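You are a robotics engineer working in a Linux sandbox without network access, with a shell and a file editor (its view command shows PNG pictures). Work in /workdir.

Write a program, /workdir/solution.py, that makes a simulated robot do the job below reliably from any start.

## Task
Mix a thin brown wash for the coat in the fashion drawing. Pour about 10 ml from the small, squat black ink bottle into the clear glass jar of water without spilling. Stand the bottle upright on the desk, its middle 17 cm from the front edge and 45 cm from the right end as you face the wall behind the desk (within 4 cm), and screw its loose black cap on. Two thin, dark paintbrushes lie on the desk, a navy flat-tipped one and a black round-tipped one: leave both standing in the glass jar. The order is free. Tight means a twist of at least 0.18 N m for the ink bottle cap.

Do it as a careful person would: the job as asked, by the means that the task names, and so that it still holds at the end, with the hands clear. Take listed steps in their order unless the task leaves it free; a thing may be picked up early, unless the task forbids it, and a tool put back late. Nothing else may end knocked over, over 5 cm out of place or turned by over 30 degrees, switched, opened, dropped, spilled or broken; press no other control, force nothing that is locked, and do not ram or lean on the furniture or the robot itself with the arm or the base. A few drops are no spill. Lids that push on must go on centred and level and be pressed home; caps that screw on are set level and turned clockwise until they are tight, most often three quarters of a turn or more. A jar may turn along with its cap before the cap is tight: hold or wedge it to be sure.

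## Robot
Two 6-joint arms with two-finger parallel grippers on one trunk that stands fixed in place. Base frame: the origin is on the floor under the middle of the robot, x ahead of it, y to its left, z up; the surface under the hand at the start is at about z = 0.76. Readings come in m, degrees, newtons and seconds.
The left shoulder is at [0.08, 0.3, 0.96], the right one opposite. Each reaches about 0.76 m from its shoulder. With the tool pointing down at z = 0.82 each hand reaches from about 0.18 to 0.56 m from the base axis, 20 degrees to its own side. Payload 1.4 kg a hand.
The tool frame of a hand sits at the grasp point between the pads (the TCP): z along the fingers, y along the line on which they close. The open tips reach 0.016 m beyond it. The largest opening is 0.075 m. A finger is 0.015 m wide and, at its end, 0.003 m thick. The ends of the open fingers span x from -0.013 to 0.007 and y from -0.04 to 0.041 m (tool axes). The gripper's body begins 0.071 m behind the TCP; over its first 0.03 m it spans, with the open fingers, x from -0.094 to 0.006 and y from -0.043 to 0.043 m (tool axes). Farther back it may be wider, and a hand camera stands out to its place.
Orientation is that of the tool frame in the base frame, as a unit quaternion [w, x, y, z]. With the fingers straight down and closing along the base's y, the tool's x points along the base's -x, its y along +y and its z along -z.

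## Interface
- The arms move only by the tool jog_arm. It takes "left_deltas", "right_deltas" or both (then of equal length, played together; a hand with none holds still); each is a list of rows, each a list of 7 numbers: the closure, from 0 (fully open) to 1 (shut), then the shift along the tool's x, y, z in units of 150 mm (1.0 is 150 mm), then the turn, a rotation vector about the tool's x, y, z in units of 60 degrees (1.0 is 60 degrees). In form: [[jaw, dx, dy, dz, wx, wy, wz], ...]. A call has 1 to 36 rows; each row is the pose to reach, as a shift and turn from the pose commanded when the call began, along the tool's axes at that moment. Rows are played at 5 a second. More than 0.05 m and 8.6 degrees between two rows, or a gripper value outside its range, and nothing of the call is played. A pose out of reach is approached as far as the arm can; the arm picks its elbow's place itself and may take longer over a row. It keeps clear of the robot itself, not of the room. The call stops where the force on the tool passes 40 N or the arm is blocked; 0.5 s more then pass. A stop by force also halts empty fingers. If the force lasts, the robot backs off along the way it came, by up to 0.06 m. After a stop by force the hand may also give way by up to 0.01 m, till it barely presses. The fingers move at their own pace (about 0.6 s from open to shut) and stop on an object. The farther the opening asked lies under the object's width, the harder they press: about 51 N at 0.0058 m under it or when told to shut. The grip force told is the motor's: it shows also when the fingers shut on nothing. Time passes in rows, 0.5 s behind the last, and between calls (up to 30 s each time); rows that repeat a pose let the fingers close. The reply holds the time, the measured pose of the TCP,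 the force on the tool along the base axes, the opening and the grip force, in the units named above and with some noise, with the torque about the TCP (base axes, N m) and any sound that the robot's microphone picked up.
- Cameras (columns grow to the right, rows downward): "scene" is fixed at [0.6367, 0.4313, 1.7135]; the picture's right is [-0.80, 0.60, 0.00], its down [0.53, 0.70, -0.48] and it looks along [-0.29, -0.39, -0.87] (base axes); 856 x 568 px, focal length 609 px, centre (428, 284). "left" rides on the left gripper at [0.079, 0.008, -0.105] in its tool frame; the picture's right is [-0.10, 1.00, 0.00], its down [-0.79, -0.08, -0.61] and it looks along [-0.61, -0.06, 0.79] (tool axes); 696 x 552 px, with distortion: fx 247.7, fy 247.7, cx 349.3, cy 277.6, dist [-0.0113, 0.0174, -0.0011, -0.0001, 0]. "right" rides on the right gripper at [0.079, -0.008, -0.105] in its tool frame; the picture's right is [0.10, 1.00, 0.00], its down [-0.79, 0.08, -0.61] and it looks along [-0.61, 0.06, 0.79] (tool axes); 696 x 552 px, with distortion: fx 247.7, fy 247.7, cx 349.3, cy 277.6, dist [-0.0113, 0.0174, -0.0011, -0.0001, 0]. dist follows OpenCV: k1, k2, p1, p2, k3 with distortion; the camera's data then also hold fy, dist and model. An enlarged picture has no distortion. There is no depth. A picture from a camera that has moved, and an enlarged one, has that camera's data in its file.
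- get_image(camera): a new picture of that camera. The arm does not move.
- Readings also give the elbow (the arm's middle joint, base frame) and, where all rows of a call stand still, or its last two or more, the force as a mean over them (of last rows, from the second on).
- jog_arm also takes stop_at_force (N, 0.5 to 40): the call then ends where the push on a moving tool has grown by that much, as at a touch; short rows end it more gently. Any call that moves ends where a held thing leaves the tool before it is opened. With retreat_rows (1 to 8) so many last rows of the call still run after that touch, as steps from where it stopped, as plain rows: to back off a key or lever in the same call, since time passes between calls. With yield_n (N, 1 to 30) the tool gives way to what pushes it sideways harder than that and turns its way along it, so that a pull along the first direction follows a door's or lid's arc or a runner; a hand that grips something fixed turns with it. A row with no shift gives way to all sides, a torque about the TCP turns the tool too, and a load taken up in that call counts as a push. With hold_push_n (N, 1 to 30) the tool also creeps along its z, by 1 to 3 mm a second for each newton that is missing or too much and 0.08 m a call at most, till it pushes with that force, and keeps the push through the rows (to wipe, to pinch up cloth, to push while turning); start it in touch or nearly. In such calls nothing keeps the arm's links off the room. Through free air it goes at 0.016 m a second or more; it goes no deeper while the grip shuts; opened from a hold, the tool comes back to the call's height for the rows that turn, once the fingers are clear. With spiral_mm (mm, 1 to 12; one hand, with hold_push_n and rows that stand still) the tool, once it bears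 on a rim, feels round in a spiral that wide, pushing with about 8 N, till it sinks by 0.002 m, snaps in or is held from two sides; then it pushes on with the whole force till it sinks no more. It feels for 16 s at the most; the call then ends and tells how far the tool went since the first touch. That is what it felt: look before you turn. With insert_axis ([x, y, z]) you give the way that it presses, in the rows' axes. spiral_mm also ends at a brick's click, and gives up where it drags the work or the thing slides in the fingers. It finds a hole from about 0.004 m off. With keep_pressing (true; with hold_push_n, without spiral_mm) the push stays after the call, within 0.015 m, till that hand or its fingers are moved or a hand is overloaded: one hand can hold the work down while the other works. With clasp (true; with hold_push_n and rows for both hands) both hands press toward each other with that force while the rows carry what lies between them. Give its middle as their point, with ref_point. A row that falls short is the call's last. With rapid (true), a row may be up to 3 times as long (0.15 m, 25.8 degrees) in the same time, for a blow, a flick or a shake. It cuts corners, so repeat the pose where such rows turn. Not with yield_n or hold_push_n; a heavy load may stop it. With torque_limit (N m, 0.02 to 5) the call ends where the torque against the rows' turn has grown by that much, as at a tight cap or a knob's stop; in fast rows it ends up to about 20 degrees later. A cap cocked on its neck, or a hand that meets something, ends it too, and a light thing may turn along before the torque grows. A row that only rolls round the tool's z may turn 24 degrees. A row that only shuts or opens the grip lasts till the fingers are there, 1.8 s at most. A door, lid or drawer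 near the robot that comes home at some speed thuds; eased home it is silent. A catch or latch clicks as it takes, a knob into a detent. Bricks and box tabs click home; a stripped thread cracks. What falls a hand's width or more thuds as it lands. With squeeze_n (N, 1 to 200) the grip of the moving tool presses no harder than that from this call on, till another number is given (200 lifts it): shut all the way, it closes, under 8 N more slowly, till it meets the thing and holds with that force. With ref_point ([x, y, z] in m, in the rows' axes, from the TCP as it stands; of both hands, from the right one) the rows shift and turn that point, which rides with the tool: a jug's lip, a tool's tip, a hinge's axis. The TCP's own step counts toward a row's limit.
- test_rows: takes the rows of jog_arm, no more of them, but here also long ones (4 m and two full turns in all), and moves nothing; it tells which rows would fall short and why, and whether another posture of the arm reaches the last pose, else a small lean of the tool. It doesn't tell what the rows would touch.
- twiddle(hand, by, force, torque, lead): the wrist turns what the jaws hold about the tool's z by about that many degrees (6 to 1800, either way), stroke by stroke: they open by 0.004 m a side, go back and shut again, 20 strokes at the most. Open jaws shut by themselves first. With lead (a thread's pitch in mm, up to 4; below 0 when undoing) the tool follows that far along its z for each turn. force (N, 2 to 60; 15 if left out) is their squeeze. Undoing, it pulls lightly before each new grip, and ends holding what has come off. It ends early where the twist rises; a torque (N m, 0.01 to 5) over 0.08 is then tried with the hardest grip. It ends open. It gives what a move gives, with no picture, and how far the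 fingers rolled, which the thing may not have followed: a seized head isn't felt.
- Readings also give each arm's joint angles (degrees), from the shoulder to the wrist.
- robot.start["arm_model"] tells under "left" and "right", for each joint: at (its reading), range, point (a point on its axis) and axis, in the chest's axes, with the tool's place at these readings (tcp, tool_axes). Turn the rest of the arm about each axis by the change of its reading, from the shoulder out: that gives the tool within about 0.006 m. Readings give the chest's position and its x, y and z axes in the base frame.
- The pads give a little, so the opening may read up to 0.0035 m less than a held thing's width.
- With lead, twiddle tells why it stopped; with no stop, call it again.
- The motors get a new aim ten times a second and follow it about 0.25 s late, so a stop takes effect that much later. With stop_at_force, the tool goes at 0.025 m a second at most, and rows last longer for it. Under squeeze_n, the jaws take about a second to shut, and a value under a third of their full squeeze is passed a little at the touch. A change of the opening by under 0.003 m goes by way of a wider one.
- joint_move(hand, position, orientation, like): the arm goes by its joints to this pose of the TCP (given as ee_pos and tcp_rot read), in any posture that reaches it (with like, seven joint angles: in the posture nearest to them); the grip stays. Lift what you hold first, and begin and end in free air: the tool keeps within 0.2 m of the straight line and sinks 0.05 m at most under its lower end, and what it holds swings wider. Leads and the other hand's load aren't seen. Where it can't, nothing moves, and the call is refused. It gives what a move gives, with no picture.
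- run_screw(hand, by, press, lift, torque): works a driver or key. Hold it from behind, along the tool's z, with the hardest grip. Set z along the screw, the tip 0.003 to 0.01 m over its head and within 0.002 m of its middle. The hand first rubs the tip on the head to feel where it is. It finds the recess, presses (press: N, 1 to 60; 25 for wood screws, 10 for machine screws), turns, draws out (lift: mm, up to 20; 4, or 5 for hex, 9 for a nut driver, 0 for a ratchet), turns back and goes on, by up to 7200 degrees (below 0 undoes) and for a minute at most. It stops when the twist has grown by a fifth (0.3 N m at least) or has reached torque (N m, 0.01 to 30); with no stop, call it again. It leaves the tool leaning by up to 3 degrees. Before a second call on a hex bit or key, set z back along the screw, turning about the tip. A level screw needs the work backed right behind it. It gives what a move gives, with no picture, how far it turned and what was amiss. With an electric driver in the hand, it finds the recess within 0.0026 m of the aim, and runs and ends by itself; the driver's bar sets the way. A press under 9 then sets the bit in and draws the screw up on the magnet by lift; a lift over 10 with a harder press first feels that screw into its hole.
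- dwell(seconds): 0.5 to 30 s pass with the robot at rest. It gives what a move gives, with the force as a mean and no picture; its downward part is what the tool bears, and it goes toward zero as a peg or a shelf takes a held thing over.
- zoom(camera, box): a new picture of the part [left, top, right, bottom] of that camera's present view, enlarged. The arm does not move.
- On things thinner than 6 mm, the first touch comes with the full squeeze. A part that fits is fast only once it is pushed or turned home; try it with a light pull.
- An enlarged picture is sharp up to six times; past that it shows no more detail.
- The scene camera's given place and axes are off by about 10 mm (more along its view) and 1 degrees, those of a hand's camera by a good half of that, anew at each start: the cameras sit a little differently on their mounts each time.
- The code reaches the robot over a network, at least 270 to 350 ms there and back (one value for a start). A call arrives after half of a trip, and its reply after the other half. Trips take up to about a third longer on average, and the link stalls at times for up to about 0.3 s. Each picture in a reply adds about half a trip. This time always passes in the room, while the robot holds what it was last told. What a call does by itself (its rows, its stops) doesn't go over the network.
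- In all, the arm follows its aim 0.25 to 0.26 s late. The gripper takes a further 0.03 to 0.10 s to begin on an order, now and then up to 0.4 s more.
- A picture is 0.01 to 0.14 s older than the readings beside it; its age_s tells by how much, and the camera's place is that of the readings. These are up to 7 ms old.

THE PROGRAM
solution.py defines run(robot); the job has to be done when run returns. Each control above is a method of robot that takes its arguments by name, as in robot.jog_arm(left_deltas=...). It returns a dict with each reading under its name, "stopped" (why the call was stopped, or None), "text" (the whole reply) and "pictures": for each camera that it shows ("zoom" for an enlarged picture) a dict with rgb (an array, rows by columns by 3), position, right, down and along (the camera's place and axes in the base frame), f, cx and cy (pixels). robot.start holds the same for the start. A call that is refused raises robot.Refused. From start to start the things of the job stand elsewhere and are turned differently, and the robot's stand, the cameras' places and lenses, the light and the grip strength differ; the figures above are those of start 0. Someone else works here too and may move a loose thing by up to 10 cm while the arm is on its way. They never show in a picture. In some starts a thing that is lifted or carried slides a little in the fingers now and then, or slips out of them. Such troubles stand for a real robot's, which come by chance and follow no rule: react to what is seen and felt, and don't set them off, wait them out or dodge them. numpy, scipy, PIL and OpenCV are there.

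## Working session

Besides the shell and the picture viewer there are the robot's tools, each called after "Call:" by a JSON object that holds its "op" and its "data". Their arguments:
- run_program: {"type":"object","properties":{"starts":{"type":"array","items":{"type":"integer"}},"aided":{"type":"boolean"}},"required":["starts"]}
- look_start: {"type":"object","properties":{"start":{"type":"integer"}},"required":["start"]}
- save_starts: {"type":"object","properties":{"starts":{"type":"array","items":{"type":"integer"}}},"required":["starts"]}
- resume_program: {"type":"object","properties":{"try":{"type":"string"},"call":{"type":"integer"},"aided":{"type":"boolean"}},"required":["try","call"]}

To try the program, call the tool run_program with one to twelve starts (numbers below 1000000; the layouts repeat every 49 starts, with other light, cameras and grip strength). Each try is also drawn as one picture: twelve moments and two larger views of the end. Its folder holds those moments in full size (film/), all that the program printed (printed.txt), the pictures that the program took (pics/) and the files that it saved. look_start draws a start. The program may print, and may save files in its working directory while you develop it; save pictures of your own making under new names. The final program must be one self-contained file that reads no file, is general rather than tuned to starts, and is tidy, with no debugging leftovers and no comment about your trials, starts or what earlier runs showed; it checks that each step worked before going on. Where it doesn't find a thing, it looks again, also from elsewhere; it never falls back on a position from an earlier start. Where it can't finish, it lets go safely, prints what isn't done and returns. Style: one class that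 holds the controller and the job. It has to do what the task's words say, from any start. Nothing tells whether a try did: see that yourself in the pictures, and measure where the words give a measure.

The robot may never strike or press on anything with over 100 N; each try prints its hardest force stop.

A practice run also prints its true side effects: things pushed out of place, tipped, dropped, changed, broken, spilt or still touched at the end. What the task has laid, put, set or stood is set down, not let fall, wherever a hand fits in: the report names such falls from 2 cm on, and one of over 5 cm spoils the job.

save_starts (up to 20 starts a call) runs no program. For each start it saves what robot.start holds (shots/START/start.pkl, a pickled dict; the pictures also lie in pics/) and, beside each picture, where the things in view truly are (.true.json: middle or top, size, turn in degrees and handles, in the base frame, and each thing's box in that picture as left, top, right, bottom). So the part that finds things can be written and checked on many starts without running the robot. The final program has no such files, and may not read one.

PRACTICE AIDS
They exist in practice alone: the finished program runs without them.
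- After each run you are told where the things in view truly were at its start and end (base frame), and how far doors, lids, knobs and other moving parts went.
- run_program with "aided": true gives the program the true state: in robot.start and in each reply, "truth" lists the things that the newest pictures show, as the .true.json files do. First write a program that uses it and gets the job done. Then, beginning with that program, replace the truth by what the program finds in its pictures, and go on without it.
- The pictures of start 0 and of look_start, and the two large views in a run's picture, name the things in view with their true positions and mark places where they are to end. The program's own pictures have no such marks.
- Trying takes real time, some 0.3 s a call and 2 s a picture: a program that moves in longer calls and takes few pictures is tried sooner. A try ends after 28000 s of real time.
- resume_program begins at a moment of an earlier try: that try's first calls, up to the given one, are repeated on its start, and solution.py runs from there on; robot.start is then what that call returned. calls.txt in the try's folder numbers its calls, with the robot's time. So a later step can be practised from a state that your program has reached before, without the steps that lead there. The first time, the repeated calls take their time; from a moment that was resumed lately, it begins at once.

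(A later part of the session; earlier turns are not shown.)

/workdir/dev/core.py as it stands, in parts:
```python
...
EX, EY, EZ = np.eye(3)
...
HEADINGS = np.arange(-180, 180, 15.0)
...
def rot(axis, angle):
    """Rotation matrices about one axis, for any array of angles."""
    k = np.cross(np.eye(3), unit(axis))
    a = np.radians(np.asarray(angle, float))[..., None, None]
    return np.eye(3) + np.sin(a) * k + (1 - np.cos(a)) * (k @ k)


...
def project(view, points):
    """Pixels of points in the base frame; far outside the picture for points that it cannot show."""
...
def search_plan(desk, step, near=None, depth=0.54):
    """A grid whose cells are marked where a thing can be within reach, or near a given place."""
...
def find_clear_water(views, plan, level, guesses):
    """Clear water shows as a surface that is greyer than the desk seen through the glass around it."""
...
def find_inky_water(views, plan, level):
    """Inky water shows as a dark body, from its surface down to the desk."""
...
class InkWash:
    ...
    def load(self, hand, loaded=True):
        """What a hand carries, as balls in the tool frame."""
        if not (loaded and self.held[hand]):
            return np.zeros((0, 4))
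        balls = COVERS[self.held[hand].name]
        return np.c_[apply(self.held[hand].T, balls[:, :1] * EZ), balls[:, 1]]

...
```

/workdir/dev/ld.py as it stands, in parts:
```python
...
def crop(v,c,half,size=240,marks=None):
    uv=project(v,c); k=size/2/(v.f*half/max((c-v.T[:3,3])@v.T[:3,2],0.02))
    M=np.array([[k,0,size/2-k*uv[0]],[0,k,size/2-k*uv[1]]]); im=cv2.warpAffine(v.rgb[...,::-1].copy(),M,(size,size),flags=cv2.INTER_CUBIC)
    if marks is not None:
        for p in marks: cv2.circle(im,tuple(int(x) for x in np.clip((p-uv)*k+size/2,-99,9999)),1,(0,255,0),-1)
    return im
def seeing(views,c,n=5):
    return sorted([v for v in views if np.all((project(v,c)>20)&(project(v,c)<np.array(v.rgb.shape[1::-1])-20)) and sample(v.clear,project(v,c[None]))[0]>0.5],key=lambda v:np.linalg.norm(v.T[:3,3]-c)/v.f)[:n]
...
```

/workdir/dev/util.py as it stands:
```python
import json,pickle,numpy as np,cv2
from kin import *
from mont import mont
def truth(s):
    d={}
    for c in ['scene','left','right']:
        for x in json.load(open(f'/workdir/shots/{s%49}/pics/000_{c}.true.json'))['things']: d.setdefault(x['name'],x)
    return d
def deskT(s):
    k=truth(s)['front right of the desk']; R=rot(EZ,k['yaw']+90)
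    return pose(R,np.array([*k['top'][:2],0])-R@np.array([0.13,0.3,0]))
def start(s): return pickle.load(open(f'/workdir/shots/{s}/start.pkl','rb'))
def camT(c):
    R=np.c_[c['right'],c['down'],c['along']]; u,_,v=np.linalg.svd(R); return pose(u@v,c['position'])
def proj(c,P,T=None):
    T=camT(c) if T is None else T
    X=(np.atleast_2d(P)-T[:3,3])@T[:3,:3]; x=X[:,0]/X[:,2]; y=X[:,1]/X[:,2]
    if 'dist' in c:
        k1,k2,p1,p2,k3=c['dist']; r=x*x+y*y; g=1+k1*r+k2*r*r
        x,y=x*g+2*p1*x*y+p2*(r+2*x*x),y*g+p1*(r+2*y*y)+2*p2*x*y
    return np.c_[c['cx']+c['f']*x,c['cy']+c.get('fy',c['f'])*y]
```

```bash
cd /workdir; cat dev/t50.py dev/ld.py; ls runs/034_start193/*.pkl; for s in 188 192; do echo == $s; grep -v "DUMP\|twist\| press \|> let_go\|shut \| close " runs/034_start$s/printed.txt | cut -c1-230; done
```

```text
from mock import *
import json
job, ex = load('/workdir/runs/031_start123/stand_brush260.pkl')
j = Mock(25); r = j.robot
vars(j).update({k: v for k, v in vars(job).items() if k != 'robot'})
for h in SIDE: r.q[h] = job.joints(h); r.cmd[h] = job.command[h]
class Stop(Exception): pass
n = [0]
def jip(helper):
    if j.held[OTHER[helper]]: raise Stop
    return True
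j.jar_in_place = jip
try: j.dip_brush('navy brush')
except Stop: pass
h = 'left'; T = j.tcp(h); B = T @ j.held[h].T
print(j.notes, 'q', j.joints(h), '\ntool\n', T, '\nbrush\n', B, '\nheld\n', j.held[h].T)
d = json.load(open('/workdir/runs/031_start123/pics/332_zoom.json')); d['rgb'] = cv2.imread('/workdir/runs/031_start123/pics/332_zoom.png')[..., ::-1]
v = make_view(d, j.scene); im = np.zeros((968, 1056, 3), np.uint8); im[400:, 200:] = v.rgb[..., ::-1]
for p in project(v, apply(B, np.linspace(0, 0.2, 21)[:, None] * EZ)): cv2.circle(im, (int(p[0]) + 200, int(p[1]) + 400), 2, (0, 255, 0), -1)
c, rad = j.balls(h, j.joints(h), loaded=False)
for p, s in zip(project(v, c), rad): cv2.circle(im, (int(p[0]) + 200, int(p[1]) + 400), int(s * 2100) + 1, (255, 255, 0), 1)
cv2.imwrite('/workdir/view/a.png', im)
import sys,pickle; sys.path.insert(0,'/workdir/dev')
import numpy as np, cv2
from util import start,deskT,truth,mont
from core import *
np.set_printoptions(precision=3,suppress=True,linewidth=200)
exec(open('/workdir/dev/devbase.py').read())
def load(path): return Dev.restore(None,path)
def qs(r,hand):
    j,s=r[hand+'_joint angles'],SIDE[hand]
    return np.array([-s*j[0],j[1],j[3],j[4],-s*(j[5]-90),-s*j[6]])
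SURVEYS={0:'007',9:'007',2:'012',15:'012',19:'012',24:'012',32:'012',35:'012',43:'012',47:'012'}
def survey(s): return load(f'/workdir/runs/{SURVEYS[s]}_start{s}/survey.pkl')
def crop(v,c,half,size=240,marks=None):
    uv=project(v,c); k=size/2/(v.f*half/max((c-v.T[:3,3])@v.T[:3,2],0.02))
    M=np.array([[k,0,size/2-k*uv[0]],[0,k,size/2-k*uv[1]]]); im=cv2.warpAffine(v.rgb[...,::-1].copy(),M,(size,size),flags=cv2.INTER_CUBIC)
    if marks is not None:
        for p in marks: cv2.circle(im,tuple(int(x) for x in np.clip((p-uv)*k+size/2,-99,9999)),1,(0,255,0),-1)
    return im
def seeing(views,c,n=5):
    return sorted([v for v in views if np.all((project(v,c)>20)&(project(v,c)<np.array(v.rgb.shape[1::-1])-20)) and sample(v.clear,project(v,c[None]))[0]>0.5],key=lambda v:np.linalg.norm(v.T[:3,3]-c)/v.f)[:n]
def gauge(s,ex):
    E,ok=find_desk([ex['whole']]+ex['tiles']+ex['views']); return shifted(E,E[:3,:3]@(0,0.0025,0))@inv(deskT(s))
_truth=truth
def truth(s):
    t=_truth(s); D=deskT(s); yaw=turn_of(D[:3,:3])[2]
    for n,c,a in (('ink bottle cap',(0.414,0.642,0.766),-90),('navy flat brush',(0.069,0.67,0.763),-90),('black round brush',(0.23,0.87,0.763),90),
                  ('navy fine liner',(0.406,0.61,0.765),-48),('charcoal pencil',(0.428,0.568,0.764),-37)):
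        t.setdefault(n,dict(centre=apply(D,np.array(c)),yaw=a+yaw))
    return t
def fatten(v):
    for k,x in vars(make_view(dict(rgb=v.rgb,f=v.f,cx=0,cy=0),v.T)).items():
        if k not in ('centre','dist','clear','hand','T'): setattr(v,k,x)
def gauge(s,ex):
    E,ok=find_desk([ex['whole']]+ex['tiles']+ex['views']); return E@inv(deskT(s))
runs/034_start193/pour057.pkl
runs/034_start193/pour084.pkl
runs/034_start193/pour136.pkl
runs/034_start193/pour211.pkl
runs/034_start193/run_cap_down326.pkl
runs/034_start193/stand_bottle383.pkl
runs/034_start193/stand_bottle481.pkl
runs/034_start193/stand_brush408.pkl
runs/034_start193/stand_brush448.pkl
runs/034_start193/start_cap257.pkl
runs/034_start193/stock123.pkl
runs/034_start193/stock175.pkl
runs/034_start193/swivel433.pkl
runs/034_start193/swivel467.pkl
runs/034_start193/tighten_cap340.pkl
runs/034_start193/trouble081.pkl
runs/034_start193/trouble134.pkl
== 188
[58 125s] stock {'jar': [0.484, -0.073, 0.76], 'bottle': [0.723, -0.23, 0.76], 'cap': [0.652, 0.139, 0.76], 'black brush': [0.306, 0.117, 0.762], 'navy brush': [0.457, -0.014, 0.762]} level 0.8223 cap z 1.0
[58 125s] > pour
[58 125s] > carry bottle
[58 125s] > pick right bottle
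[59 125s] jar 1 [-1.   0.3  0.1]
[76 180s] hold right bottle 0.0443 57.8 lean 49 F [-5.7, -1.0, 2.4]
[78 182s] > put right
[89 206s] > pick right bottle
[90 206s] jar 1 [-0.7  0.2  0. ]
[107 230s] hold right bottle 0.0443 57.2 lean 8 F [-0.2, 0.0, 1.1]
[111 240s] > observe left
[116 256s] jar 1 [ 0.8 -1.6 -0. ]
[117 260s] tip (np.float64(-45.0), 55, 0.6) 54.9 lip [  2.9  -1.4 155.2]
[119 263s] tip (np.float64(-45.0), 68, 0.3) 67.7 lip [  2.7  -3.7 145.7]
[123 269s] tip (np.float64(-45.0), 90.5, 0.5) 90.1 lip [  3.   -3.9 124. ]
[126 279s] tip (np.float64(-45.0), 0, 0.6) 0.4 lip [-69.5 -39.3 162.4]
[126 279s] > put right
[140 311s] ink arrived True
[140 311s] > start_cap
[140 311s] > pick left cap
[141 311s] jar 1 [-0.3 -0.  -0. ]
[151 330s] hold left cap 0.0257 40.4 lean 40 F [2.0, 0.5, 0.6]
[153 333s] > hand_over left
[160 352s] hold right cap 0.0257 40.1 lean 80 F [-1.2, -1.7, 0.1]
[163 362s] > lay_cap_on right
[175 381s] > turn_cap right
[177 385s] STOPPED stopped in row 9 (right hand): the force on the tool passed its limit at 40 N (the readings are from after the stop); the commanded pose is now the measured one
[183 400s] > run_cap_down
[190 417s] hold right cap 0.0254 40.2 lean 0 F [-0.1, -0.2, 2.4]
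[190 417s] > turn_cap right
[196 432s] > tighten_cap
[197 432s] jar 1 [-0.1 -0.  -0. ]
[213 461s] UNSETTLED left 4.1 [-2.9  2.2 -1.8] q [ -33.9   31.2  122.6    7.1   37.  -110.8] lead [ 0.3 -0.7  0.2  0.  -0.7  0.8] F [0.3, 0.5, -0.1] time_s: 460.8
[245 521s] > stand_bottle
[245 521s] > carry bottle
[245 521s] > pick right bottle
[246 521s] jar 1 [-0.3 -0.  -0. ]
[258 543s] hold right bottle 0.0446 58.3 lean 30 F [0.6, -1.1, 1.8]
[260 546s] > put right
[273 568s] > stand_brush black brush
[273 568s] > pick left black brush
[275 577s] jar 1 [-0.3 -0.  -0. ]
[292 607s] hold left black brush 0.017 0.0 lean 1 F [-3.3, 1.5, 1.2]
Traceback (most recent call last):
  File "solution.py", line 1729, in pick
    self.hold(hand, name, self.where[name])
    ~~~~~~~~~^^^^^^^^^^^^^^^^^^^^^^^^^^^^^^
  File "solution.py", line 2529, in hold
    try: return super().hold(hand, name, *a, **k)
                ~~~~~~~~~~~~^^^^^^^^^^^^^^^^^^^^^
  File "solution.py", line 1677, in hold
    self.shut(hand, name, WIDTHS[name])
    ~~~~~~~~~^^^^^^^^^^^^^^^^^^^^^^^^^^
  File "solution.py", line 1673, in shut
    raise RuntimeError(f'the {hand} hand has missed the {name}')
RuntimeError: the left hand has missed the black brush
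Trouble: the left hand has missed the black brush.
[296 616s] > stand_brush black brush
[296 616s] > look_around
[336 714s] stock {'jar': [0.483, -0.072, 0.76], 'bottle': [0.608, -0.17, 0.76], 'black brush': [0.297, 0.106, 0.762], 'navy brush': [0.457, -0.014, 0.762]} level 0.8223 cap z None
[336 714s] > observe right
[339 736s] > observe right
[344 748s] standing black brush False False
[344 748s] > pick left black brush
[345 748s] jar 1 [ 0. -0. -0.]
[360 772s] UNSETTLED left 1.3 [ 0.9 -0.5 -0.6] q [ -9.8  33.9 108.6  34.   -1.3 -52. ] lead [ 0.3 -0.4  0.4 -0.2 -0.   0.3] F [3.7, -1.5, -0.8] time_s: 771.9
[363 778s] hold left black brush 0.0028 35.6 lean 1 F [-0.7, -0.9, 0.7]
[367 791s] swivel [None] -5.5 best 0.98 at -7.5 open 0.0028 believed [ 0.492 -0.076  0.968] tilt 7 ([0.494, -0.071, 0.98], 105.0, 7)
[369 794s] swivel [None] 4.25 best 0.79 at 2.0 open 0.0028 believed [ 0.493 -0.072  0.963] tilt 7 ([0.492, -0.063, 0.975], 119.0, 12)
[371 801s] swivel [None] 1.25 best 0.82 at -0.5 open 0.0028 believed [ 0.48  -0.085  0.968] tilt 7 ([0.481, -0.08, 0.98], 135.0, 8)
[372 801s] jar 1 [ 0. -0. -0.]
[378 820s] > observe right
[381 827s] > observe right
[386 839s] standing black brush True tilt 24
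[386 839s] > stand_brush navy brush
[386 839s] > pick left navy brush
[387 839s] jar 1 [-2.1  1.9  0. ]
[398 862s] UNSETTLED left 2.0 [-0.2 -1.8  0.9] q [-62.3  66.7  45.3  63.8  -0.9  75.2] lead [ 0.3 -1.  -0.   0.4 -0.1  0.2] F [1.9, -4.2, -1.1] time_s: 862.5
[408 876s] hold left navy brush 0.0031 36.5 lean 1 F [-2.1, 4.2, -0.4]
[412 888s] swivel [None] 3.5 best 0.66 at 5.0 open 0.0031 believed [ 0.491 -0.082  0.987] tilt 7 ([0.494, -0.074, 0.987], 2.0, 7)
[414 893s] swivel [None] None best 1.00 at -5.5 open 0.0031 believed [ 0.498 -0.069  0.987] tilt 7 ([0.499, -0.067, 0.987], 18.0, 7)
[414 893s] > observe right
[419 907s] swivel [None, 'right'] -2.75 best 1.82 at -1.5 open 0.0031 believed [ 0.498 -0.069  0.987] tilt 7 ([0.499, -0.067, 0.987], 18.0, 7)
[420 907s] jar 1 [-2.3  1.8  0. ]
[425 924s] > observe right
[428 931s] > observe right
[433 942s] standing navy brush True tilt 19
[433 942s] > check_bottle
[434 942s] > stand_bottle
The job is done.
[434 942s] END {'black brush in the jar', 'bottle seen in its place', 'cap on', 'cap screwed down', 'navy brush in the jar', 'cap tight', 'bottle in its place', 'ink poured', 'desk surveyed'} [0.168 0.45  0.76 ]
== 192
[57 140s] stock {'jar': [0.333, -0.099, 0.76], 'bottle': [0.422, -0.391, 0.76], 'cap': [0.616, -0.005, 0.76], 'black brush': [0.353, 0.224, 0.762], 'navy brush': [0.365, 0.023, 0.762]} level 0.8235 cap z 1.0
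[57 140s] > pour
[57 140s] > pick right bottle
[58 140s] jar 1 [ 0.   0.3 -0. ]
[73 192s] hold right bottle 0.0446 59.5 lean 8 F [1.3, -0.4, 0.4]
[77 201s] > observe left
[82 221s] jar 1 [0.8 0.5 0. ]
[83 225s] tip (np.float64(-7.5), 55, 0.6) 55.0 lip [  6.8  -0.6 153. ]
[85 229s] tip (np.float64(-7.5), 68, 0.3) 67.9 lip [  4.8  -0.6 144.6]
[86 233s] tip (np.float64(-7.5), 90.5, 0.5) 90.4 lip [  5.5  -1.  125.8]
[89 245s] tip (np.float64(-7.5), 0, 0.6) 0.3 lip [-61.1 -46.  162.1]
[89 245s] > put right
[101 269s] ink arrived True
[101 269s] > start_cap
[101 269s] > pick left cap
[102 269s] jar 1 [-0.2  0.3 -0. ]
[115 290s] UNSETTLED left 4.9 [ 2.9 -1.2  3.8] q [-24.6  67.3  50.9  23.3  25.9  27.9] lead [ 0.1  0.5 -0.6  0.4 -0.2 -0. ] F [-0.9, -0.3, 0.3] time_s: 290.2
[120 297s] hold left cap 0.0254 41.7 lean 43 F [-6.7, 1.8, 1.8]
[122 300s] > hand_over left
[137 330s] UNSETTLED right 1.8 [0.7 1.5 0.6] q [ 50.4  31.1 138.5 -55.6 -42.7 -92.6] lead [-0.3 -0.1 -0.  -0.2 -0.3 -0.4] F [-0.7, 1.2, -4.1] time_s: 330.2
[138 333s] hold right cap 0.0257 41.7 lean 73 F [-1.2, 1.8, -0.2]
[141 344s] > lay_cap_on right
[156 365s] > turn_cap right
[161 380s] > run_cap_down
[172 400s] hold right cap 0.0254 41.3 lean 0 F [-3.2, -1.5, 1.0]
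[172 400s] > turn_cap right
[194 438s] UNSETTLED right 1.5 [ 0.4 -0.4 -1.4] q [ 16.4  32.9 100.8  47.3   1.6 -54.9] lead [-0.3 -0.6  0.2  0.1 -0.2 -0.2] F [0.6, 0.1, -1.0] time_s: 438.1
[195 441s] hold right cap 0.0257 41.5 lean 0 F [3.6, 1.8, -0.4]
[195 441s] > turn_cap right
[201 452s] > tighten_cap
[201 452s] > carry bottle
[201 452s] > pick right bottle
[202 452s] > observe left
[207 472s] jar 1 [ 0.4  0.7 -0. ]
[224 494s] UNSETTLED right 2.6 [1.8 0.4 1.8] q [  4.5  30.9 113.4  37.4   1.6  98.8] lead [ 0.  -0.6 -0.4  0.2 -0.  -0.1] F [1.6, -0.9, -2.0] time_s: 494.3
[225 497s] hold right bottle 0.0439 59.2 lean 0 F [1.0, 0.3, 0.3]
[227 499s] > put right
[239 525s] jar 1 [-0.2  0.3 -0. ]
[271 575s] UNSETTLED left 1.6 [ 1.  -0.2  1.1] q [-47.   62.8  62.1  13.8  36.6  33.3] lead [ 0.3  0.3  0.3 -0.3  0.2 -0.1] F [0.0, -0.1, 1.8] time_s: 575.2
[292 622s] > stand_bottle
[292 622s] > carry bottle
[292 622s] > pick right bottle
[293 622s] jar 1 [-0.2  0.3 -0. ]
[303 642s] hold right bottle 0.0441 60.0 lean 0 F [-0.7, -0.2, 1.9]
[305 644s] > put right
[316 662s] > stand_brush black brush
[316 662s] > pick left black brush
[318 670s] jar 1 [-0.2  0.3 -0. ]
[334 695s] hold left black brush 0.0023 36.1 lean 0 F [3.9, -0.4, 0.2]
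[338 708s] swivel [None] None best 0.01 at 1.5 open 0.0023 believed [ 0.331 -0.107  0.964] tilt 8 ([0.331, -0.111, 0.964], 15.0, 8)
[338 708s] > observe right
[343 723s] swivel [None, 'right'] -1.5 best 0.92 at -1.0 open 0.0023 believed [ 0.331 -0.107  0.964] tilt 8 ([0.331, -0.111, 0.964], 15.0, 8)
[344 723s] jar 1 [-0.2  0.3 -0. ]
[349 741s] > observe right
[352 748s] > observe right
[357 763s] standing black brush True tilt 23
[357 763s] > stand_brush navy brush
[357 763s] > carry navy brush
[357 763s] > pick left navy brush
[358 763s] jar 1 [ 0.2 -0.5  0. ]
[372 796s] hold left navy brush 0.0038 37.3 lean 0 F [0.0, -0.9, 0.7]
[373 798s] > put left
[383 817s] > pick left navy brush
[384 817s] jar 1 [ 0.2 -0.5  0. ]
[400 850s] hold left navy brush 0.0031 36.6 lean 1 F [-2.4, -1.1, -0.4]
[404 864s] swivel [None] 0.5 best 0.61 at 2.0 open 0.0031 believed [ 0.339 -0.107  0.986] tilt 7 ([0.338, -0.11, 0.983], 14.0, 7)
[405 864s] jar 1 [ 0.2 -0.5  0. ]
[410 882s] > observe right
[413 888s] > observe right
[418 901s] standing navy brush True tilt 33
[418 901s] > check_bottle
[419 901s] > stand_bottle
The job is done.
[419 901s] END {'cap tight', 'cap screwed down', 'bottle in its place', 'black brush in the jar', 'desk surveyed', 'navy brush in the jar', 'ink poured', 'bottle seen in its place', 'cap on'} [0.171 0.451 0.759]
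```

```bash
cd /workdir; grep -n "" runs/034_start188/printed.txt | sed -n '/273 568s\] > stand_brush/,/296 616s\] > look/p' | cut -c1-230; grep -n "" runs/034_start188/printed.txt | sed -n '/344 748s/,/367 791s/p' | cut -c1-230; sed -n 279,293p runs/034_start188/calls.txt; for s in 159 178 165; do echo == $s; grep -v "DUMP\|twist\| press \|> let_go\|shut \| close \| jar 1 \|> observe" runs/034_start$s/printed.txt | cut -c1-230; done
```

```text
115:[273 568s] > stand_brush black brush
116:[273 568s] > pick left black brush
117:[275 577s] jar 1 [-0.3 -0.  -0. ]
118:[279 583s] close left black brush  sup 0.71 [-0.   0.2 -0. ] [ 0.1 -0.   0. ] at [0.306 0.117 0.762] tilt 90.0 ([0.361, 0.177, 0.763], 135.0, 90)
119:[289 597s] press 2.5 [0.0, 0.9, 4.5] M [-0.03, -0.01, -0.02] z 16.0
120:[290 598s] press 0 [-4.1, 0.3, 0.2] M [0.03, -0.04, -0.03] z 18.3
121:[291 601s] shut left 0.0 8.9 tip z 3.3
122:[292 607s] hold left black brush 0.017 0.0 lean 1 F [-3.3, 1.5, 1.2]
123:Traceback (most recent call last):
124:  File "solution.py", line 1729, in pick
125:    self.hold(hand, name, self.where[name])
126:    ~~~~~~~~~^^^^^^^^^^^^^^^^^^^^^^^^^^^^^^
127:  File "solution.py", line 2529, in hold
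128:    try: return super().hold(hand, name, *a, **k)
129:                ~~~~~~~~~~~~^^^^^^^^^^^^^^^^^^^^^
130:  File "solution.py", line 1677, in hold
131:    self.shut(hand, name, WIDTHS[name])
132:    ~~~~~~~~~^^^^^^^^^^^^^^^^^^^^^^^^^^
133:  File "solution.py", line 1673, in shut
134:    raise RuntimeError(f'the {hand} hand has missed the {name}')
135:RuntimeError: the left hand has missed the black brush
136:Trouble: the left hand has missed the black brush.
137:DUMP trouble292 after call 292 t 607.1
138:DUMP stand_brush296 after call 296 t 616.0
139:[296 616s] > stand_brush black brush
140:[296 616s] > look_around
145:[344 748s] standing black brush False False
146:[344 748s] > pick left black brush
147:[345 748s] jar 1 [ 0. -0. -0.]
148:[348 757s] close left black brush  sup 0.80 [-0.   0.5 -0.9] [ 0.6 -0.   0. ] at [0.297 0.105 0.762] tilt 90.0 ([0.363, 0.173, 0.762], 134.0, 90)
149:[360 772s] UNSETTLED left 1.3 [ 0.9 -0.5 -0.6] q [ -9.8  33.9 108.6  34.   -1.3 -52. ] lead [ 0.3 -0.4  0.4 -0.2 -0.   0.3] F [3.7, -1.5, -0.8] time_s: 771.9
150:[361 773s] press 2.5 [5.2, -2.2, -1.0] M [-0.01, 0.04, 0.09] z 16.0
151:[362 775s] press 0 [0.5, -1.3, -1.2] M [-0.01, -0.05, 0.02] z 15.9
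152:[363 778s] shut left 0.0028 35.6 tip z -0.2
153:[363 778s] hold left black brush 0.0028 35.6 lean 1 F [-0.7, -0.9, 0.7]
154:[367 791s] swivel [None] -5.5 best 0.98 at -7.5 open 0.0028 believed [ 0.492 -0.076  0.968] tilt 7 ([0.494, -0.071, 0.98], 105.0, 7)
279 584.4 s zoom
280 586.8 s jog_arm
281 587.8 s jog_arm
282 588.8 s jog_arm
283 589.8 s jog_arm
284 590.8 s jog_arm
285 591.8 s jog_arm
286 592.8 s jog_arm
287 593.8 s jog_arm
288 595.3 s jog_arm
289 596.7 s jog_arm
290 598.1 s jog_arm
291 600.9 s jog_arm
292 607.1 s jog_arm
293 608.1 s joint_move
== 159
[60 143s] stock {'jar': [0.475, -0.055, 0.76], 'bottle': [0.478, -0.34, 0.76], 'cap': [0.669, 0.044, 0.76], 'black brush': [0.405, 0.271, 0.762], 'navy brush': [0.422, 0.072, 0.762]} level 0.8216 cap z 1.0
[60 143s] > pour
[60 143s] > pick right bottle
[71 190s] hold right bottle 0.0443 50.0 lean 8 F [2.3, 0.4, 0.1]
[77 210s] tip (np.float64(105.0), 55, 0.6) 54.7 lip [ -1.3   5.5 153.6]
[79 214s] tip (np.float64(105.0), 68, 0.3) 68.1 lip [ -1.2   4.5 142.3]
[82 218s] tip (np.float64(105.0), 90.5, 0.5) 90.3 lip [ -2.3   4.6 128.5]
[85 229s] tip (np.float64(105.0), 0, 0.6) 0.4 lip [-69.9 -39.  160.9]
[85 229s] > put right
[99 258s] ink arrived True
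[99 258s] > start_cap
[99 258s] > pick left cap
[108 276s] hold left cap 0.0256 49.8 lean 48 F [-1.6, 1.7, 0.9]
[110 278s] > hand_over left
[124 304s] UNSETTLED right 3.7 [1.  1.3 3.3] q [ 38.6   3.9 145.9 -35.3 -17.1  63.5] lead [ 0.3  0.5 -0.5 -0.1 -0.1 -0.1] F [-1.5, 0.2, -1.1] time_s: 303.7
[125 306s] hold right cap 0.0259 50.0 lean 66 F [-1.9, -1.8, 0.7]
[128 316s] > lay_cap_on right
[142 337s] > turn_cap right
[144 341s] STOPPED stopped in row 6 (right hand): the force on the tool passed its limit at 40 N (the readings are from after the stop); the commanded pose is now the measured one
[150 357s] > run_cap_down
[161 377s] hold right cap 0.0259 49.3 lean 0 F [-0.8, -0.5, 0.5]
[161 377s] > turn_cap right
[167 393s] > tighten_cap
[191 433s] UNSETTLED right 1.5 [-1.2 -0.  -0.7] q [ -3.1  43.2  94.9  58.4 -24.8  54. ] lead [-0.2 -0.8 -0.2 -0.2  0.1 -0.3] F [-1.0, -0.2, -2.0] time_s: 433.4
[215 487s] > stand_bottle
[215 487s] > carry bottle
[215 487s] > pick right bottle
[224 503s] hold right bottle 0.0439 50.4 lean 0 F [2.1, -1.1, 2.2]
[226 506s] > put right
[236 521s] > stand_brush black brush
[236 521s] > pick left black brush
[258 555s] UNSETTLED left 2.0 [-1.3  0.5  1.4] q [-2.7 63.1 54.1 54.7  0.7 -3.1] lead [ 0.6  0.6  0.3 -0.2 -0.9  0.2] F [9.0, -0.7, 1.5] time_s: 555.2
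[261 561s] hold left black brush 0.0025 30.6 lean 10 F [3.8, -0.4, -0.6]
[264 571s] swivel [None] 0.0 best 0.70 at 0.5 open 0.0025 believed [ 0.473 -0.067  0.975] tilt 6 ([0.468, -0.069, 0.977], 0.0, 6)
[281 618s] standing black brush True tilt 21
[281 618s] > stand_brush navy brush
[281 618s] > pick right navy brush
[294 648s] hold right navy brush 0.0036 30.8 lean 0 F [0.7, 1.9, 1.0]
[298 662s] swivel [None] -9.25 best 0.94 at -11.0 open 0.0036 believed [ 0.483 -0.047  0.985] tilt 8 ([0.478, -0.047, 0.986], 106.0, 8)
[300 664s] swivel [None] 3.75 best 0.71 at 2.0 open 0.0036 believed [ 0.475 -0.042  0.985] tilt 7 ([0.465, -0.045, 0.987], 106.0, 13)
[302 666s] swivel [None] 1.75 best 0.82 at 1.0 open 0.0036 believed [ 0.475 -0.043  0.986] tilt 7 ([0.467, -0.045, 0.987], 106.0, 10)
[314 702s] standing navy brush True tilt 33
[314 702s] > check_bottle
[315 702s] > stand_bottle
The job is done.
[315 702s] END {'cap tight', 'desk surveyed', 'black brush in the jar', 'cap screwed down', 'navy brush in the jar', 'cap on', 'ink poured', 'bottle seen in its place', 'bottle in its place'} [0.17  0.45  0.759]
== 178
[57 130s] stock {'jar': [0.473, -0.077, 0.76], 'bottle': [0.443, -0.39, 0.76], 'cap': [0.664, -0.008, 0.76], 'black brush': [0.401, 0.219, 0.762], 'navy brush': [0.416, 0.019, 0.762]} level 0.8226 cap z 1.0
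[57 130s] > pour
[57 130s] > pick right bottle
[75 186s] hold right bottle 0.0446 54.6 lean 8 F [0.6, -1.7, 2.5]
[85 214s] tip (np.float64(-45.0), 55, 0.6) 54.8 lip [  3.9  -3.  157.1]
[87 217s] tip (np.float64(-45.0), 68, 0.3) 67.7 lip [  4.2  -3.2 147.1]
[91 223s] tip (np.float64(-45.0), 90.5, 0.5) 90.2 lip [  7.1  -4.7 131.1]
[94 234s] tip (np.float64(-45.0), 0, 0.6) 0.4 lip [-69.7 -39.9 162.5]
[94 234s] > put right
[107 266s] ink arrived True
[107 266s] > start_cap
[107 266s] > pick left cap
[124 295s] hold left cap 0.0258 43.7 lean 48 F [1.5, -0.3, 0.3]
[126 298s] > hand_over left
[136 322s] hold right cap 0.0256 42.0 lean 72 F [3.1, 0.3, -0.2]
[139 332s] > lay_cap_on right
[155 357s] > turn_cap right
[160 373s] > run_cap_down
[168 391s] hold right cap 0.0258 43.0 lean 0 F [3.3, 1.5, 0.0]
[168 391s] > turn_cap right
[174 408s] > tighten_cap
[216 499s] > stand_bottle
[216 499s] > carry bottle
[216 499s] > pick right bottle
[224 515s] hold right bottle 0.0443 54.8 lean 0 F [-2.4, -1.6, 2.5]
[226 518s] > put right
[237 535s] > stand_brush black brush
[237 535s] > pick left black brush
[257 570s] UNSETTLED left 2.4 [-0.7 -0.7 -2.1] q [-9.1 65.  49.6 61.6  0.9 -8.2] lead [-0.3 -0.3  0.  -0.1 -0.  -0.2] F [7.1, -0.7, -1.4] time_s: 569.8
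[260 576s] hold left black brush 0.0029 33.8 lean 0 F [2.9, -0.7, -0.2]
[263 585s] swivel [None] None best 0.81 at -1.5 open 0.0029 believed [ 0.473 -0.085  0.967] tilt 7 ([0.474, -0.085, 0.969], 0.0, 7)
[268 600s] swivel [None, 'right'] -1.25 best 1.77 at -1.5 open 0.0029 believed [ 0.473 -0.085  0.967] tilt 7 ([0.474, -0.086, 0.969], 0.0, 7)
[282 644s] standing black brush True tilt 18
[282 644s] > stand_brush navy brush
[282 644s] > pick right navy brush
[299 677s] hold right navy brush 0.003 33.4 lean 0 F [-1.9, -1.2, -0.2]
[303 690s] swivel [None] 2.5 best 0.63 at 2.0 open 0.003 believed [ 0.49  -0.094  0.985] tilt 16 ([0.489, -0.092, 0.982], 44.0, 16)
[318 728s] standing navy brush True tilt 34
[318 728s] > check_bottle
[319 728s] > stand_bottle
The job is done.
[319 728s] END {'ink poured', 'cap tight', 'bottle in its place', 'cap on', 'black brush in the jar', 'navy brush in the jar', 'cap screwed down', 'desk surveyed', 'bottle seen in its place'} [0.169 0.443 0.759]
== 165
[58 135s] stock {'jar': [0.455, -0.016, 0.76], 'bottle': [0.484, -0.209, 0.76], 'cap': [0.662, 0.093, 0.76], 'black brush': [0.4, 0.32, 0.762], 'navy brush': [0.416, 0.12, 0.762]} level 0.8221 cap z 1.0
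[58 135s] > pour
[58 135s] > pick right bottle
[73 187s] hold right bottle 0.044 54.0 lean 8 F [2.4, 0.7, -0.8]
[78 199s] tip (np.float64(-37.5), 55, 0.6) 54.8 lip [  5.5  -2.3 152.6]
[80 202s] tip (np.float64(-37.5), 68, 0.3) 67.7 lip [  4.6  -3.4 143.6]
[81 205s] tip (np.float64(-37.5), 90.5, 0.5) 90.2 lip [  6.2  -1.8 133.6]
[84 215s] tip (np.float64(-37.5), 0, 0.6) 0.3 lip [-62.5 -47.4 163.6]
[84 215s] > put right
[97 248s] ink arrived True
[97 248s] > start_cap
[97 248s] > pick left cap
[113 272s] UNSETTLED left 1.6 [ 0.2  0.9 -1.3] q [-16.8  71.3  45.9  23.2   9.3   9.2] lead [ 0.1  0.5 -0.2 -0.2 -0.1  0.3] F [3.8, -1.2, -0.1] time_s: 272.1
[114 275s] hold left cap 0.0255 42.5 lean 42 F [-5.9, 1.4, 0.0]
[116 278s] > hand_over left
[126 300s] hold right cap 0.0255 41.2 lean 85 F [-3.2, -0.5, 0.6]
[129 311s] > lay_cap_on right
[141 331s] > turn_cap right
[146 346s] > run_cap_down
[160 371s] hold right cap 0.0259 42.9 lean 0 F [0.8, 0.5, -0.1]
[160 371s] > turn_cap right
[166 387s] > tighten_cap
[219 492s] > stand_bottle
[219 492s] > carry bottle
[219 492s] > pick right bottle
[234 517s] hold right bottle 0.044 54.1 lean 42 F [1.0, 0.6, 0.2]
[236 519s] > put right
[247 541s] > stand_brush black brush
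[247 541s] > pick left black brush
[261 568s] UNSETTLED left 2.5 [ 1.6 -0.1  1.9] q [ 2.6 63.7 52.3 57.2  1.1  2.4] lead [ 0.1  0.3  0.6 -0.4  0.   0.1] F [6.1, -1.4, -0.6] time_s: 568.5
[269 578s] UNSETTLED left 1.5 [-0.  -0.8 -1.2] q [ 2.6 63.2 53.4 55.8  0.9  2.3] lead [ 0.1  0.5  0.5 -0.3 -0.1 -0.1] F [-0.9, 1.0, 1.5] time_s: 577.7
[272 584s] hold left black brush 0.0022 32.9 lean 10 F [1.4, -0.5, 0.8]
[280 609s] swivel ['right'] -2.0 best 0.95 at -2.0 open 0.0022 believed [ 0.456 -0.023  0.967] tilt 7 ([0.458, -0.024, 0.967], -14.0, 7)
[302 667s] standing black brush True tilt 19
[302 667s] > stand_brush navy brush
[302 667s] > pick right navy brush
[322 706s] hold right navy brush 0.0033 33.4 lean 0 F [-1.7, -1.2, 0.5]
[326 719s] swivel [None] 0.5 best 0.83 at 0.5 open 0.0033 believed [ 0.462 -0.007  0.988] tilt 7 ([0.464, -0.007, 0.987], 91.0, 7)
[339 754s] standing navy brush True tilt 32
[339 754s] > check_bottle
[340 754s] > stand_bottle
The job is done.
[340 754s] END {'cap on', 'bottle seen in its place', 'cap tight', 'black brush in the jar', 'bottle in its place', 'navy brush in the jar', 'desk surveyed', 'ink poured', 'cap screwed down'} [0.169 0.453 0.759]
```

```bash
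cd /workdir/dev; export OMP_NUM_THREADS=1; cat > t53.py <<'E'
from ld import *
job, ex = load('/workdir/runs/034_start193/stock123.pkl')
views = ex['views']
import core
real = core.fit_shape
def spy(views, T, *a, **k):
    r = real(views, T, *a, **k); print('  fit', T[:3,3], '->', r[0][:3,3], 'sup %.2f' % r[1], a[3:] ); return r
core.fit_shape = spy
pl = search_plan(job.desk, 0.002)
print('inky', core.find_inky_water(views, pl, job.level))
print('clear', core.find_clear_water(views, pl, job.level, ()))
c = np.array([0.406, 0.558, job.level])
ims = [crop(v, c, 0.1, 300, project(v, c + 0.0375 * rot(EZ, HEADINGS)[..., 0])) for v in seeing(views, c, 5)]
cv2.imwrite('/workdir/view/a.png', np.hstack(ims))
E
python t53.py
```

```text
  fit [0.432 0.5   0.822] -> [0.428 0.512 0.822] sup 0.03 ('inky',)
  fit [0.398 0.554 0.822] -> [0.406 0.558 0.822] sup 0.27 ('inky',)
inky [0.406 0.558 0.822]
  fit [ 0.466 -0.052  0.822] -> [ 0.468 -0.055  0.822] sup 0.68 ('pale', 0.06)
  fit [0.63  0.172 0.822] -> [0.641 0.18  0.822] sup 0.20 ('pale', 0.06)
  fit [ 0.308 -0.516  0.822] -> [ 0.297 -0.513  0.822] sup 0.14 ('pale', 0.06)
clear [ 0.468 -0.055  0.822]
```

View /workdir/view/a.png

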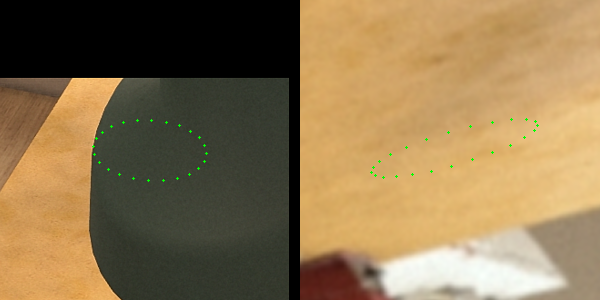

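```bash
cd /workdir; cat src/40_find.py; python - <<'E'
import re,glob
for f in sorted(glob.glob('runs/0[23]*/printed.txt')):
    L=open(f).read().split('\n')
    for i,l in enumerate(L):
        if re.search(r'hold (left|right) (black|navy) brush',l):
            ps=[x for x in L[i-4:i] if ' press ' in x]; sh=[x for x in L[i-2:i] if 'shut' in x]
            print(f.split('/')[1], l.split('] ',1)[1][:62], '|', [ (re.search(r'press (\S+) (\[.*?\])',x).groups(), x.split(' z ')[-1]) for x in ps], sh and sh[0].split('tip z')[-1])
E
```

```text
# ---------------------------------------------------------------- finding things

def find_desk(views):
    """The desk's frame (front right corner, x toward the wall, y to the left), and whether the right end was seen."""
    plan = make_plan((-0.5, -1.3), (1.5, 1.0), 0.005)
    bare, shown = np.zeros(plan.points.shape[:2]), np.zeros(plan.points.shape[:2])
    for view in views:
        uv = project(view, plan.points)
        weight = (footprint(view, plan.points) < 0.008) / (footprint(view, plan.points) + 0.002)
        bare += weight * sample(view.desk, uv)
        shown += weight * sample(view.clear & (view.desk | (view.light > np.median(view.light[view.desk]) - 0.8)), uv)
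    desk = ndimage.binary_opening(bare > np.maximum(0.5 * shown, 1), iterations=3)
    labels, count = ndimage.label(desk)
    desk = np.isin(labels, 1 + np.nonzero(ndimage.sum(desk, labels, np.arange(1, count + 1)) > 200)[0])
    beyond = (shown > 1) & (bare < 0.2 * shown)
    rim = plan.points[ndimage.binary_dilation(beyond, iterations=2) & desk & ~ndimage.binary_erosion(desk)][:, :2]
    inside = plan.points[desk][::3, :2]
    if len(inside) < 500:
        raise RuntimeError('the desk is not in view')

    def edge(normal):
        offset = np.percentile(inside @ normal, 0.3)
        along = rim @ normal
        on = np.abs(along - offset) < 0.008
        return on.sum(), np.median(along[on]) - 0.8 * plan.step if on.any() else offset, rim[on]

    def support(angle):
        count, offset, _ = edge(rot(EZ, angle)[:2, 0])
        return (count + 0.5 * edge(rot(EZ, angle)[:2, 1])[0]) * (offset > 0.05)

    angle = max(np.arange(-62, 62, 0.5), key=support)
    front = edge(rot(EZ, angle)[:2, 0])[2] @ rot(EZ, angle)[:2, :2]
    angle -= np.degrees(np.polyfit(front[:, 1], front[:, 0], 1)[0])
    R = rot(EZ, angle)
    count, right, _ = edge(R[:2, 1])
    return pose(R, R @ (edge(R[:2, 0])[1], right, 0)), count > 20
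029_start50 hold left black brush 0.0024 30.8 lean 20 F [-0.8, -0.6, 1.4] | []  2.9
029_start50 hold left navy brush 0.0027 30.1 lean 11 F [0.7, -0.3, 0.5] | []  2.0
029_start59 hold left black brush 0.0023 34.3 lean 10 F [-1.5, 0.0, 0.9] | []  0.7
029_start59 hold right navy brush 0.0032 34.4 lean 0 F [-1.4, -3.2, 1.8] | []  -0.1
029_start72 hold left black brush 0.0026 37.1 lean 0 F [3.5, -1.7, 3.1] | []  0.2
029_start72 hold right navy brush 0.0171 0.0 lean 10 F [-0.7, -2.2, 0.7] | []  19.6
029_start72 hold right navy brush 0.0171 0.1 lean 10 F [-0.2, -0.2, 0.4] | []  19.1
029_start74 hold left black brush 0.0025 36.0 lean 0 F [-0.7, -0.3, 1.1] | []  0.3
029_start96 hold left black brush 0.0169 0.1 lean 20 F [0.1, -0.7, 1.4] | []  1.8
029_start96 hold left black brush 0.0029 30.7 lean 10 F [-6.1, 0.2, 0.5] | []  0.7
031_start102 hold left black brush 0.0025 31.0 lean 19 F [-0.9, 0.8, -0.3] | [(('2.5', '[-4.1, 0.5, -0.2]'), '16.2'), (('0', '[-0.7, 0.0, 0.4]'), '16.2')]  1.3
031_start102 hold left navy brush 0.0028 30.8 lean 10 F [1.4, -1.8, 0.3] | [(('2.5', '[-2.2, 3.1, 2.5]'), '14.4'), (('0', '[1.9, -2.0, 0.7]'), '14.6')]  -1.2
031_start103 hold left black brush 0.0025 34.5 lean 0 F [-0.9, 0.2, 0.1] | [(('2.5', '[0.5, -0.6, 1.1]'), '17.7'), (('0', '[-1.0, -0.2, -0.2]'), '17.9')]  2.1
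031_start103 hold left navy brush 0.0169 0.0 lean 0 F [0.5, 0.9, -0.2] | [(('2.5', '[2.9, -3.7, 3.2]'), '15.5'), (('0', '[-1.5, 4.8, -0.2]'), '16.8')]  0.7
031_start103 hold left navy brush 0.003 34.9 lean 1 F [1.8, -1.3, -0.1] | [(('2.5', '[3.0, -4.1, 3.6]'), '15.6'), (('0', '[-0.9, -0.1, 1.2]'), '16.1')]  0.2
031_start113 hold left black brush 0.0023 32.9 lean 10 F [0.0, -0.6, 0.6] | [(('2.5', '[-4.3, 0.3, 0.6]'), '16.8'), (('0', '[6.7, -0.9, -0.6]'), '20.5')]  3.4
031_start113 hold left navy brush 0.0031 33.0 lean 1 F [-1.7, 0.1, 0.8] | [(('2.5', '[-0.3, 0.7, 1.2]'), '17.7'), (('0', '[-2.3, 1.1, -0.2]'), '16.3')]  -0.0
031_start123 hold left black brush 0.0025 35.9 lean 0 F [-3.9, 1.3, 0.1] | [(('2.5', '[-0.3, 0.3, 0.7]'), '16.7'), (('0', '[-4.6, 0.7, 0.9]'), '16.5')]  0.5
031_start123 hold left navy brush 0.004 35.7 lean 0 F [0.0, 0.7, 0.2] | [(('2.5', '[-0.5, 0.0, 2.9]'), '16.3'), (('0', '[-0.5, 0.1, 0.3]'), '16.5')]  0.6
031_start123 hold left navy brush 0.0032 35.4 lean 0 F [0.6, -1.0, 0.7] | [(('2.5', '[-2.2, 0.0, 4.5]'), '16.2'), (('0', '[-0.5, -0.2, 0.1]'), '16.7')]  0.5
031_start126 hold left black brush 0.0026 32.5 lean 0 F [-0.1, -0.4, -0.3] | [(('2.5', '[1.8, -0.7, 2.3]'), '15.7'), (('0', '[2.6, -1.5, -1.1]'), '15.9')]  0.0
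031_start126 hold right navy brush 0.0026 32.1 lean 27 F [0.2, 0.1, -0.1] | [(('2.5', '[-2.7, -0.7, 1.5]'), '11.9'), (('0', '[0.4, 1.3, 0.2]'), '11.7')]  -2.4
031_start130 hold right black brush 0.0034 31.9 lean 30 F [2.8, 1.6, -0.7] | [(('2.5', '[5.2, 3.5, 5.0]'), '16.6'), (('0', '[-5.6, -3.4, -0.8]'), '17.1')]  3.3
031_start130 hold left black brush 0.0169 0.2 lean 1 F [-0.2, 0.1, -0.3] | [(('2.5', '[-3.3, 2.4, 2.9]'), '15.2'), (('0', '[-4.9, 2.0, 0.1]'), '17.6')]  2.0
031_start130 hold left black brush 0.0025 31.3 lean 0 F [0.0, -0.1, 0.3] | [(('2.5', '[-3.4, 1.6, 4.4]'), '14.9'), (('0', '[0.1, -0.8, 0.1]'), '15.5')]  -0.5
031_start130 hold right navy brush 0.0032 32.0 lean 0 F [-0.1, 0.8, -0.5] | [(('2.5', '[-0.9, 2.4, 4.0]'), '16.7'), (('0', '[-1.3, 0.7, 0.5]'), '16.8')]  0.8
031_start141 hold left black brush 0.0024 37.2 lean 10 F [1.3, 1.8, 0.9] | [(('2.5', '[0.9, -1.4, 3.1]'), '18.1'), (('0', '[1.9, 2.0, 0.1]'), '18.5')]  2.8
031_start141 hold left navy brush 0.0037 36.2 lean 0 F [0.5, 0.2, 0.1] | [(('2.5', '[-4.5, -0.4, 4.9]'), '16.5'), (('0', '[0.4, -0.8, 1.5]'), '16.6')]  0.5
031_start141 hold left navy brush 0.0029 31.9 lean 9 F [1.8, -0.7, 1.1] | [(('2.5', '[-3.4, -1.0, 2.1]'), '16.7'), (('0', '[0.3, 0.1, 0.7]'), '17.0')]  1.1
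032_start123 hold left navy brush 0.0036 35.7 lean 0 F [-0.7, 0.0, -0.5] | [(('2.5', '[-1.0, -0.8, 4.6]'), '16.3'), (('0', '[-0.4, 1.1, 0.8]'), '16.7')]  0.5
032_start123 hold left navy brush 0.0032 35.8 lean 1 F [0.1, 0.6, 0.2] | [(('2.5', '[1.7, 0.5, 3.1]'), '16.6'), (('0', '[-0.8, -0.1, 0.0]'), '17.0')]  0.9
033_start123 hold left navy brush 0.004 36.6 lean 0 F [-0.2, 0.6, 0.9] | [(('2.5', '[-0.6, 0.4, 0.2]'), '17.5'), (('0', '[-0.9, -0.4, 0.8]'), '17.5')]  1.4
033_start123 hold left navy brush 0.0032 35.3 lean 0 F [-1.0, 1.4, 0.4] | [(('2.5', '[0.7, 0.5, 1.5]'), '16.6'), (('0', '[0.0, 0.1, -0.1]'), '16.7')]  0.7
034_start159 hold left black brush 0.0025 30.6 lean 10 F [3.8, -0.4, -0.6] | [(('2.5', '[-1.3, -0.4, 2.7]'), '16.3'), (('0', '[-1.6, 1.1, -0.5]'), '16.9')]  2.1
034_start159 hold right navy brush 0.0036 30.8 lean 0 F [0.7, 1.9, 1.0] | [(('2.5', '[0.9, 1.2, 2.7]'), '15.7'), (('0', '[0.0, -0.5, 0.1]'), '15.9')]  0.0
034_start165 hold left black brush 0.0022 32.9 lean 10 F [1.4, -0.5, 0.8] | [(('2.5', '[-5.8, -0.2, 2.6]'), '16.7'), (('0', '[3.3, -0.3, 1.4]'), '17.2')]  1.4
034_start165 hold right navy brush 0.0033 33.4 lean 0 F [-1.7, -1.2, 0.5] | [(('2.5', '[-0.5, -0.9, 0.3]'), '15.7'), (('0', '[-1.8, -3.3, 0.2]'), '15.7')]  -0.0
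034_start166 hold left black brush 0.0025 34.5 lean 19 F [1.6, 0.1, 0.2] | [(('2.5', '[-5.9, 1.5, 0.2]'), '17.2'), (('0', '[-10.1, 1.5, 0.6]'), '17.0')]  3.1
034_start166 hold left navy brush 0.0028 34.3 lean 10 F [-0.3, -0.1, -0.1] | [(('2.5', '[-1.5, 1.4, 2.6]'), '15.9'), (('0', '[-0.3, -0.2, 0.0]'), '16.1')]  0.2
034_start178 hold left black brush 0.0029 33.8 lean 0 F [2.9, -0.7, -0.2] | [(('2.5', '[1.8, -0.5, 0.5]'), '16.0'), (('0', '[-0.3, 0.0, -0.7]'), '16.0')]  -0.1
034_start178 hold right navy brush 0.003 33.4 lean 0 F [-1.9, -1.2, -0.2] | [(('2.5', '[1.9, 3.6, -0.1]'), '16.5'), (('0', '[-1.1, -0.8, -0.3]'), '16.5')]  0.6
034_start188 hold left black brush 0.017 0.0 lean 1 F [-3.3, 1.5, 1.2] | [(('2.5', '[0.0, 0.9, 4.5]'), '16.0'), (('0', '[-4.1, 0.3, 0.2]'), '18.3')]  3.3
034_start188 hold left black brush 0.0028 35.6 lean 1 F [-0.7, -0.9, 0.7] | [(('2.5', '[5.2, -2.2, -1.0]'), '16.0'), (('0', '[0.5, -1.3, -1.2]'), '15.9')]  -0.2
034_start188 hold left navy brush 0.0031 36.5 lean 1 F [-2.1, 4.2, -0.4] | [(('2.5', '[5.2, -7.6, 1.3]'), '16.1'), (('0', '[4.3, -6.9, 0.4]'), '18.3')]  0.1
034_start192 hold left black brush 0.0023 36.1 lean 0 F [3.9, -0.4, 0.2] | [(('2.5', '[-2.1, 1.1, 2.4]'), '15.3'), (('0', '[2.7, 0.4, -0.5]'), '15.9')]  0.1
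034_start192 hold left navy brush 0.0038 37.3 lean 0 F [0.0, -0.9, 0.7] | [(('2.5', '[-1.3, 0.6, 0.6]'), '17.6'), (('0', '[0.0, -0.2, -0.5]'), '16.1')]  0.0
034_start192 hold left navy brush 0.0031 36.6 lean 1 F [-2.4, -1.1, -0.4] | [(('2.5', '[-0.3, -0.6, 0.9]'), '16.6'), (('0', '[-0.2, 0.1, 0.1]'), '15.8')]  0.3
034_start193 hold left black brush 0.0029 31.3 lean 8 F [0.1, 0.1, 0.3] | [(('2.5', '[9.5, -0.8, 2.4]'), '16.6'), (('0', '[-1.5, 0.5, 0.6]'), '16.4')]  0.7
034_start193 hold right navy brush 0.0032 31.3 lean 20 F [0.4, 0.4, 0.5] | [(('2.5', '[0.0, -1.4, 1.4]'), '18.2'), (('0', '[0.4, -0.4, -0.1]'), '18.3')]  3.2
```

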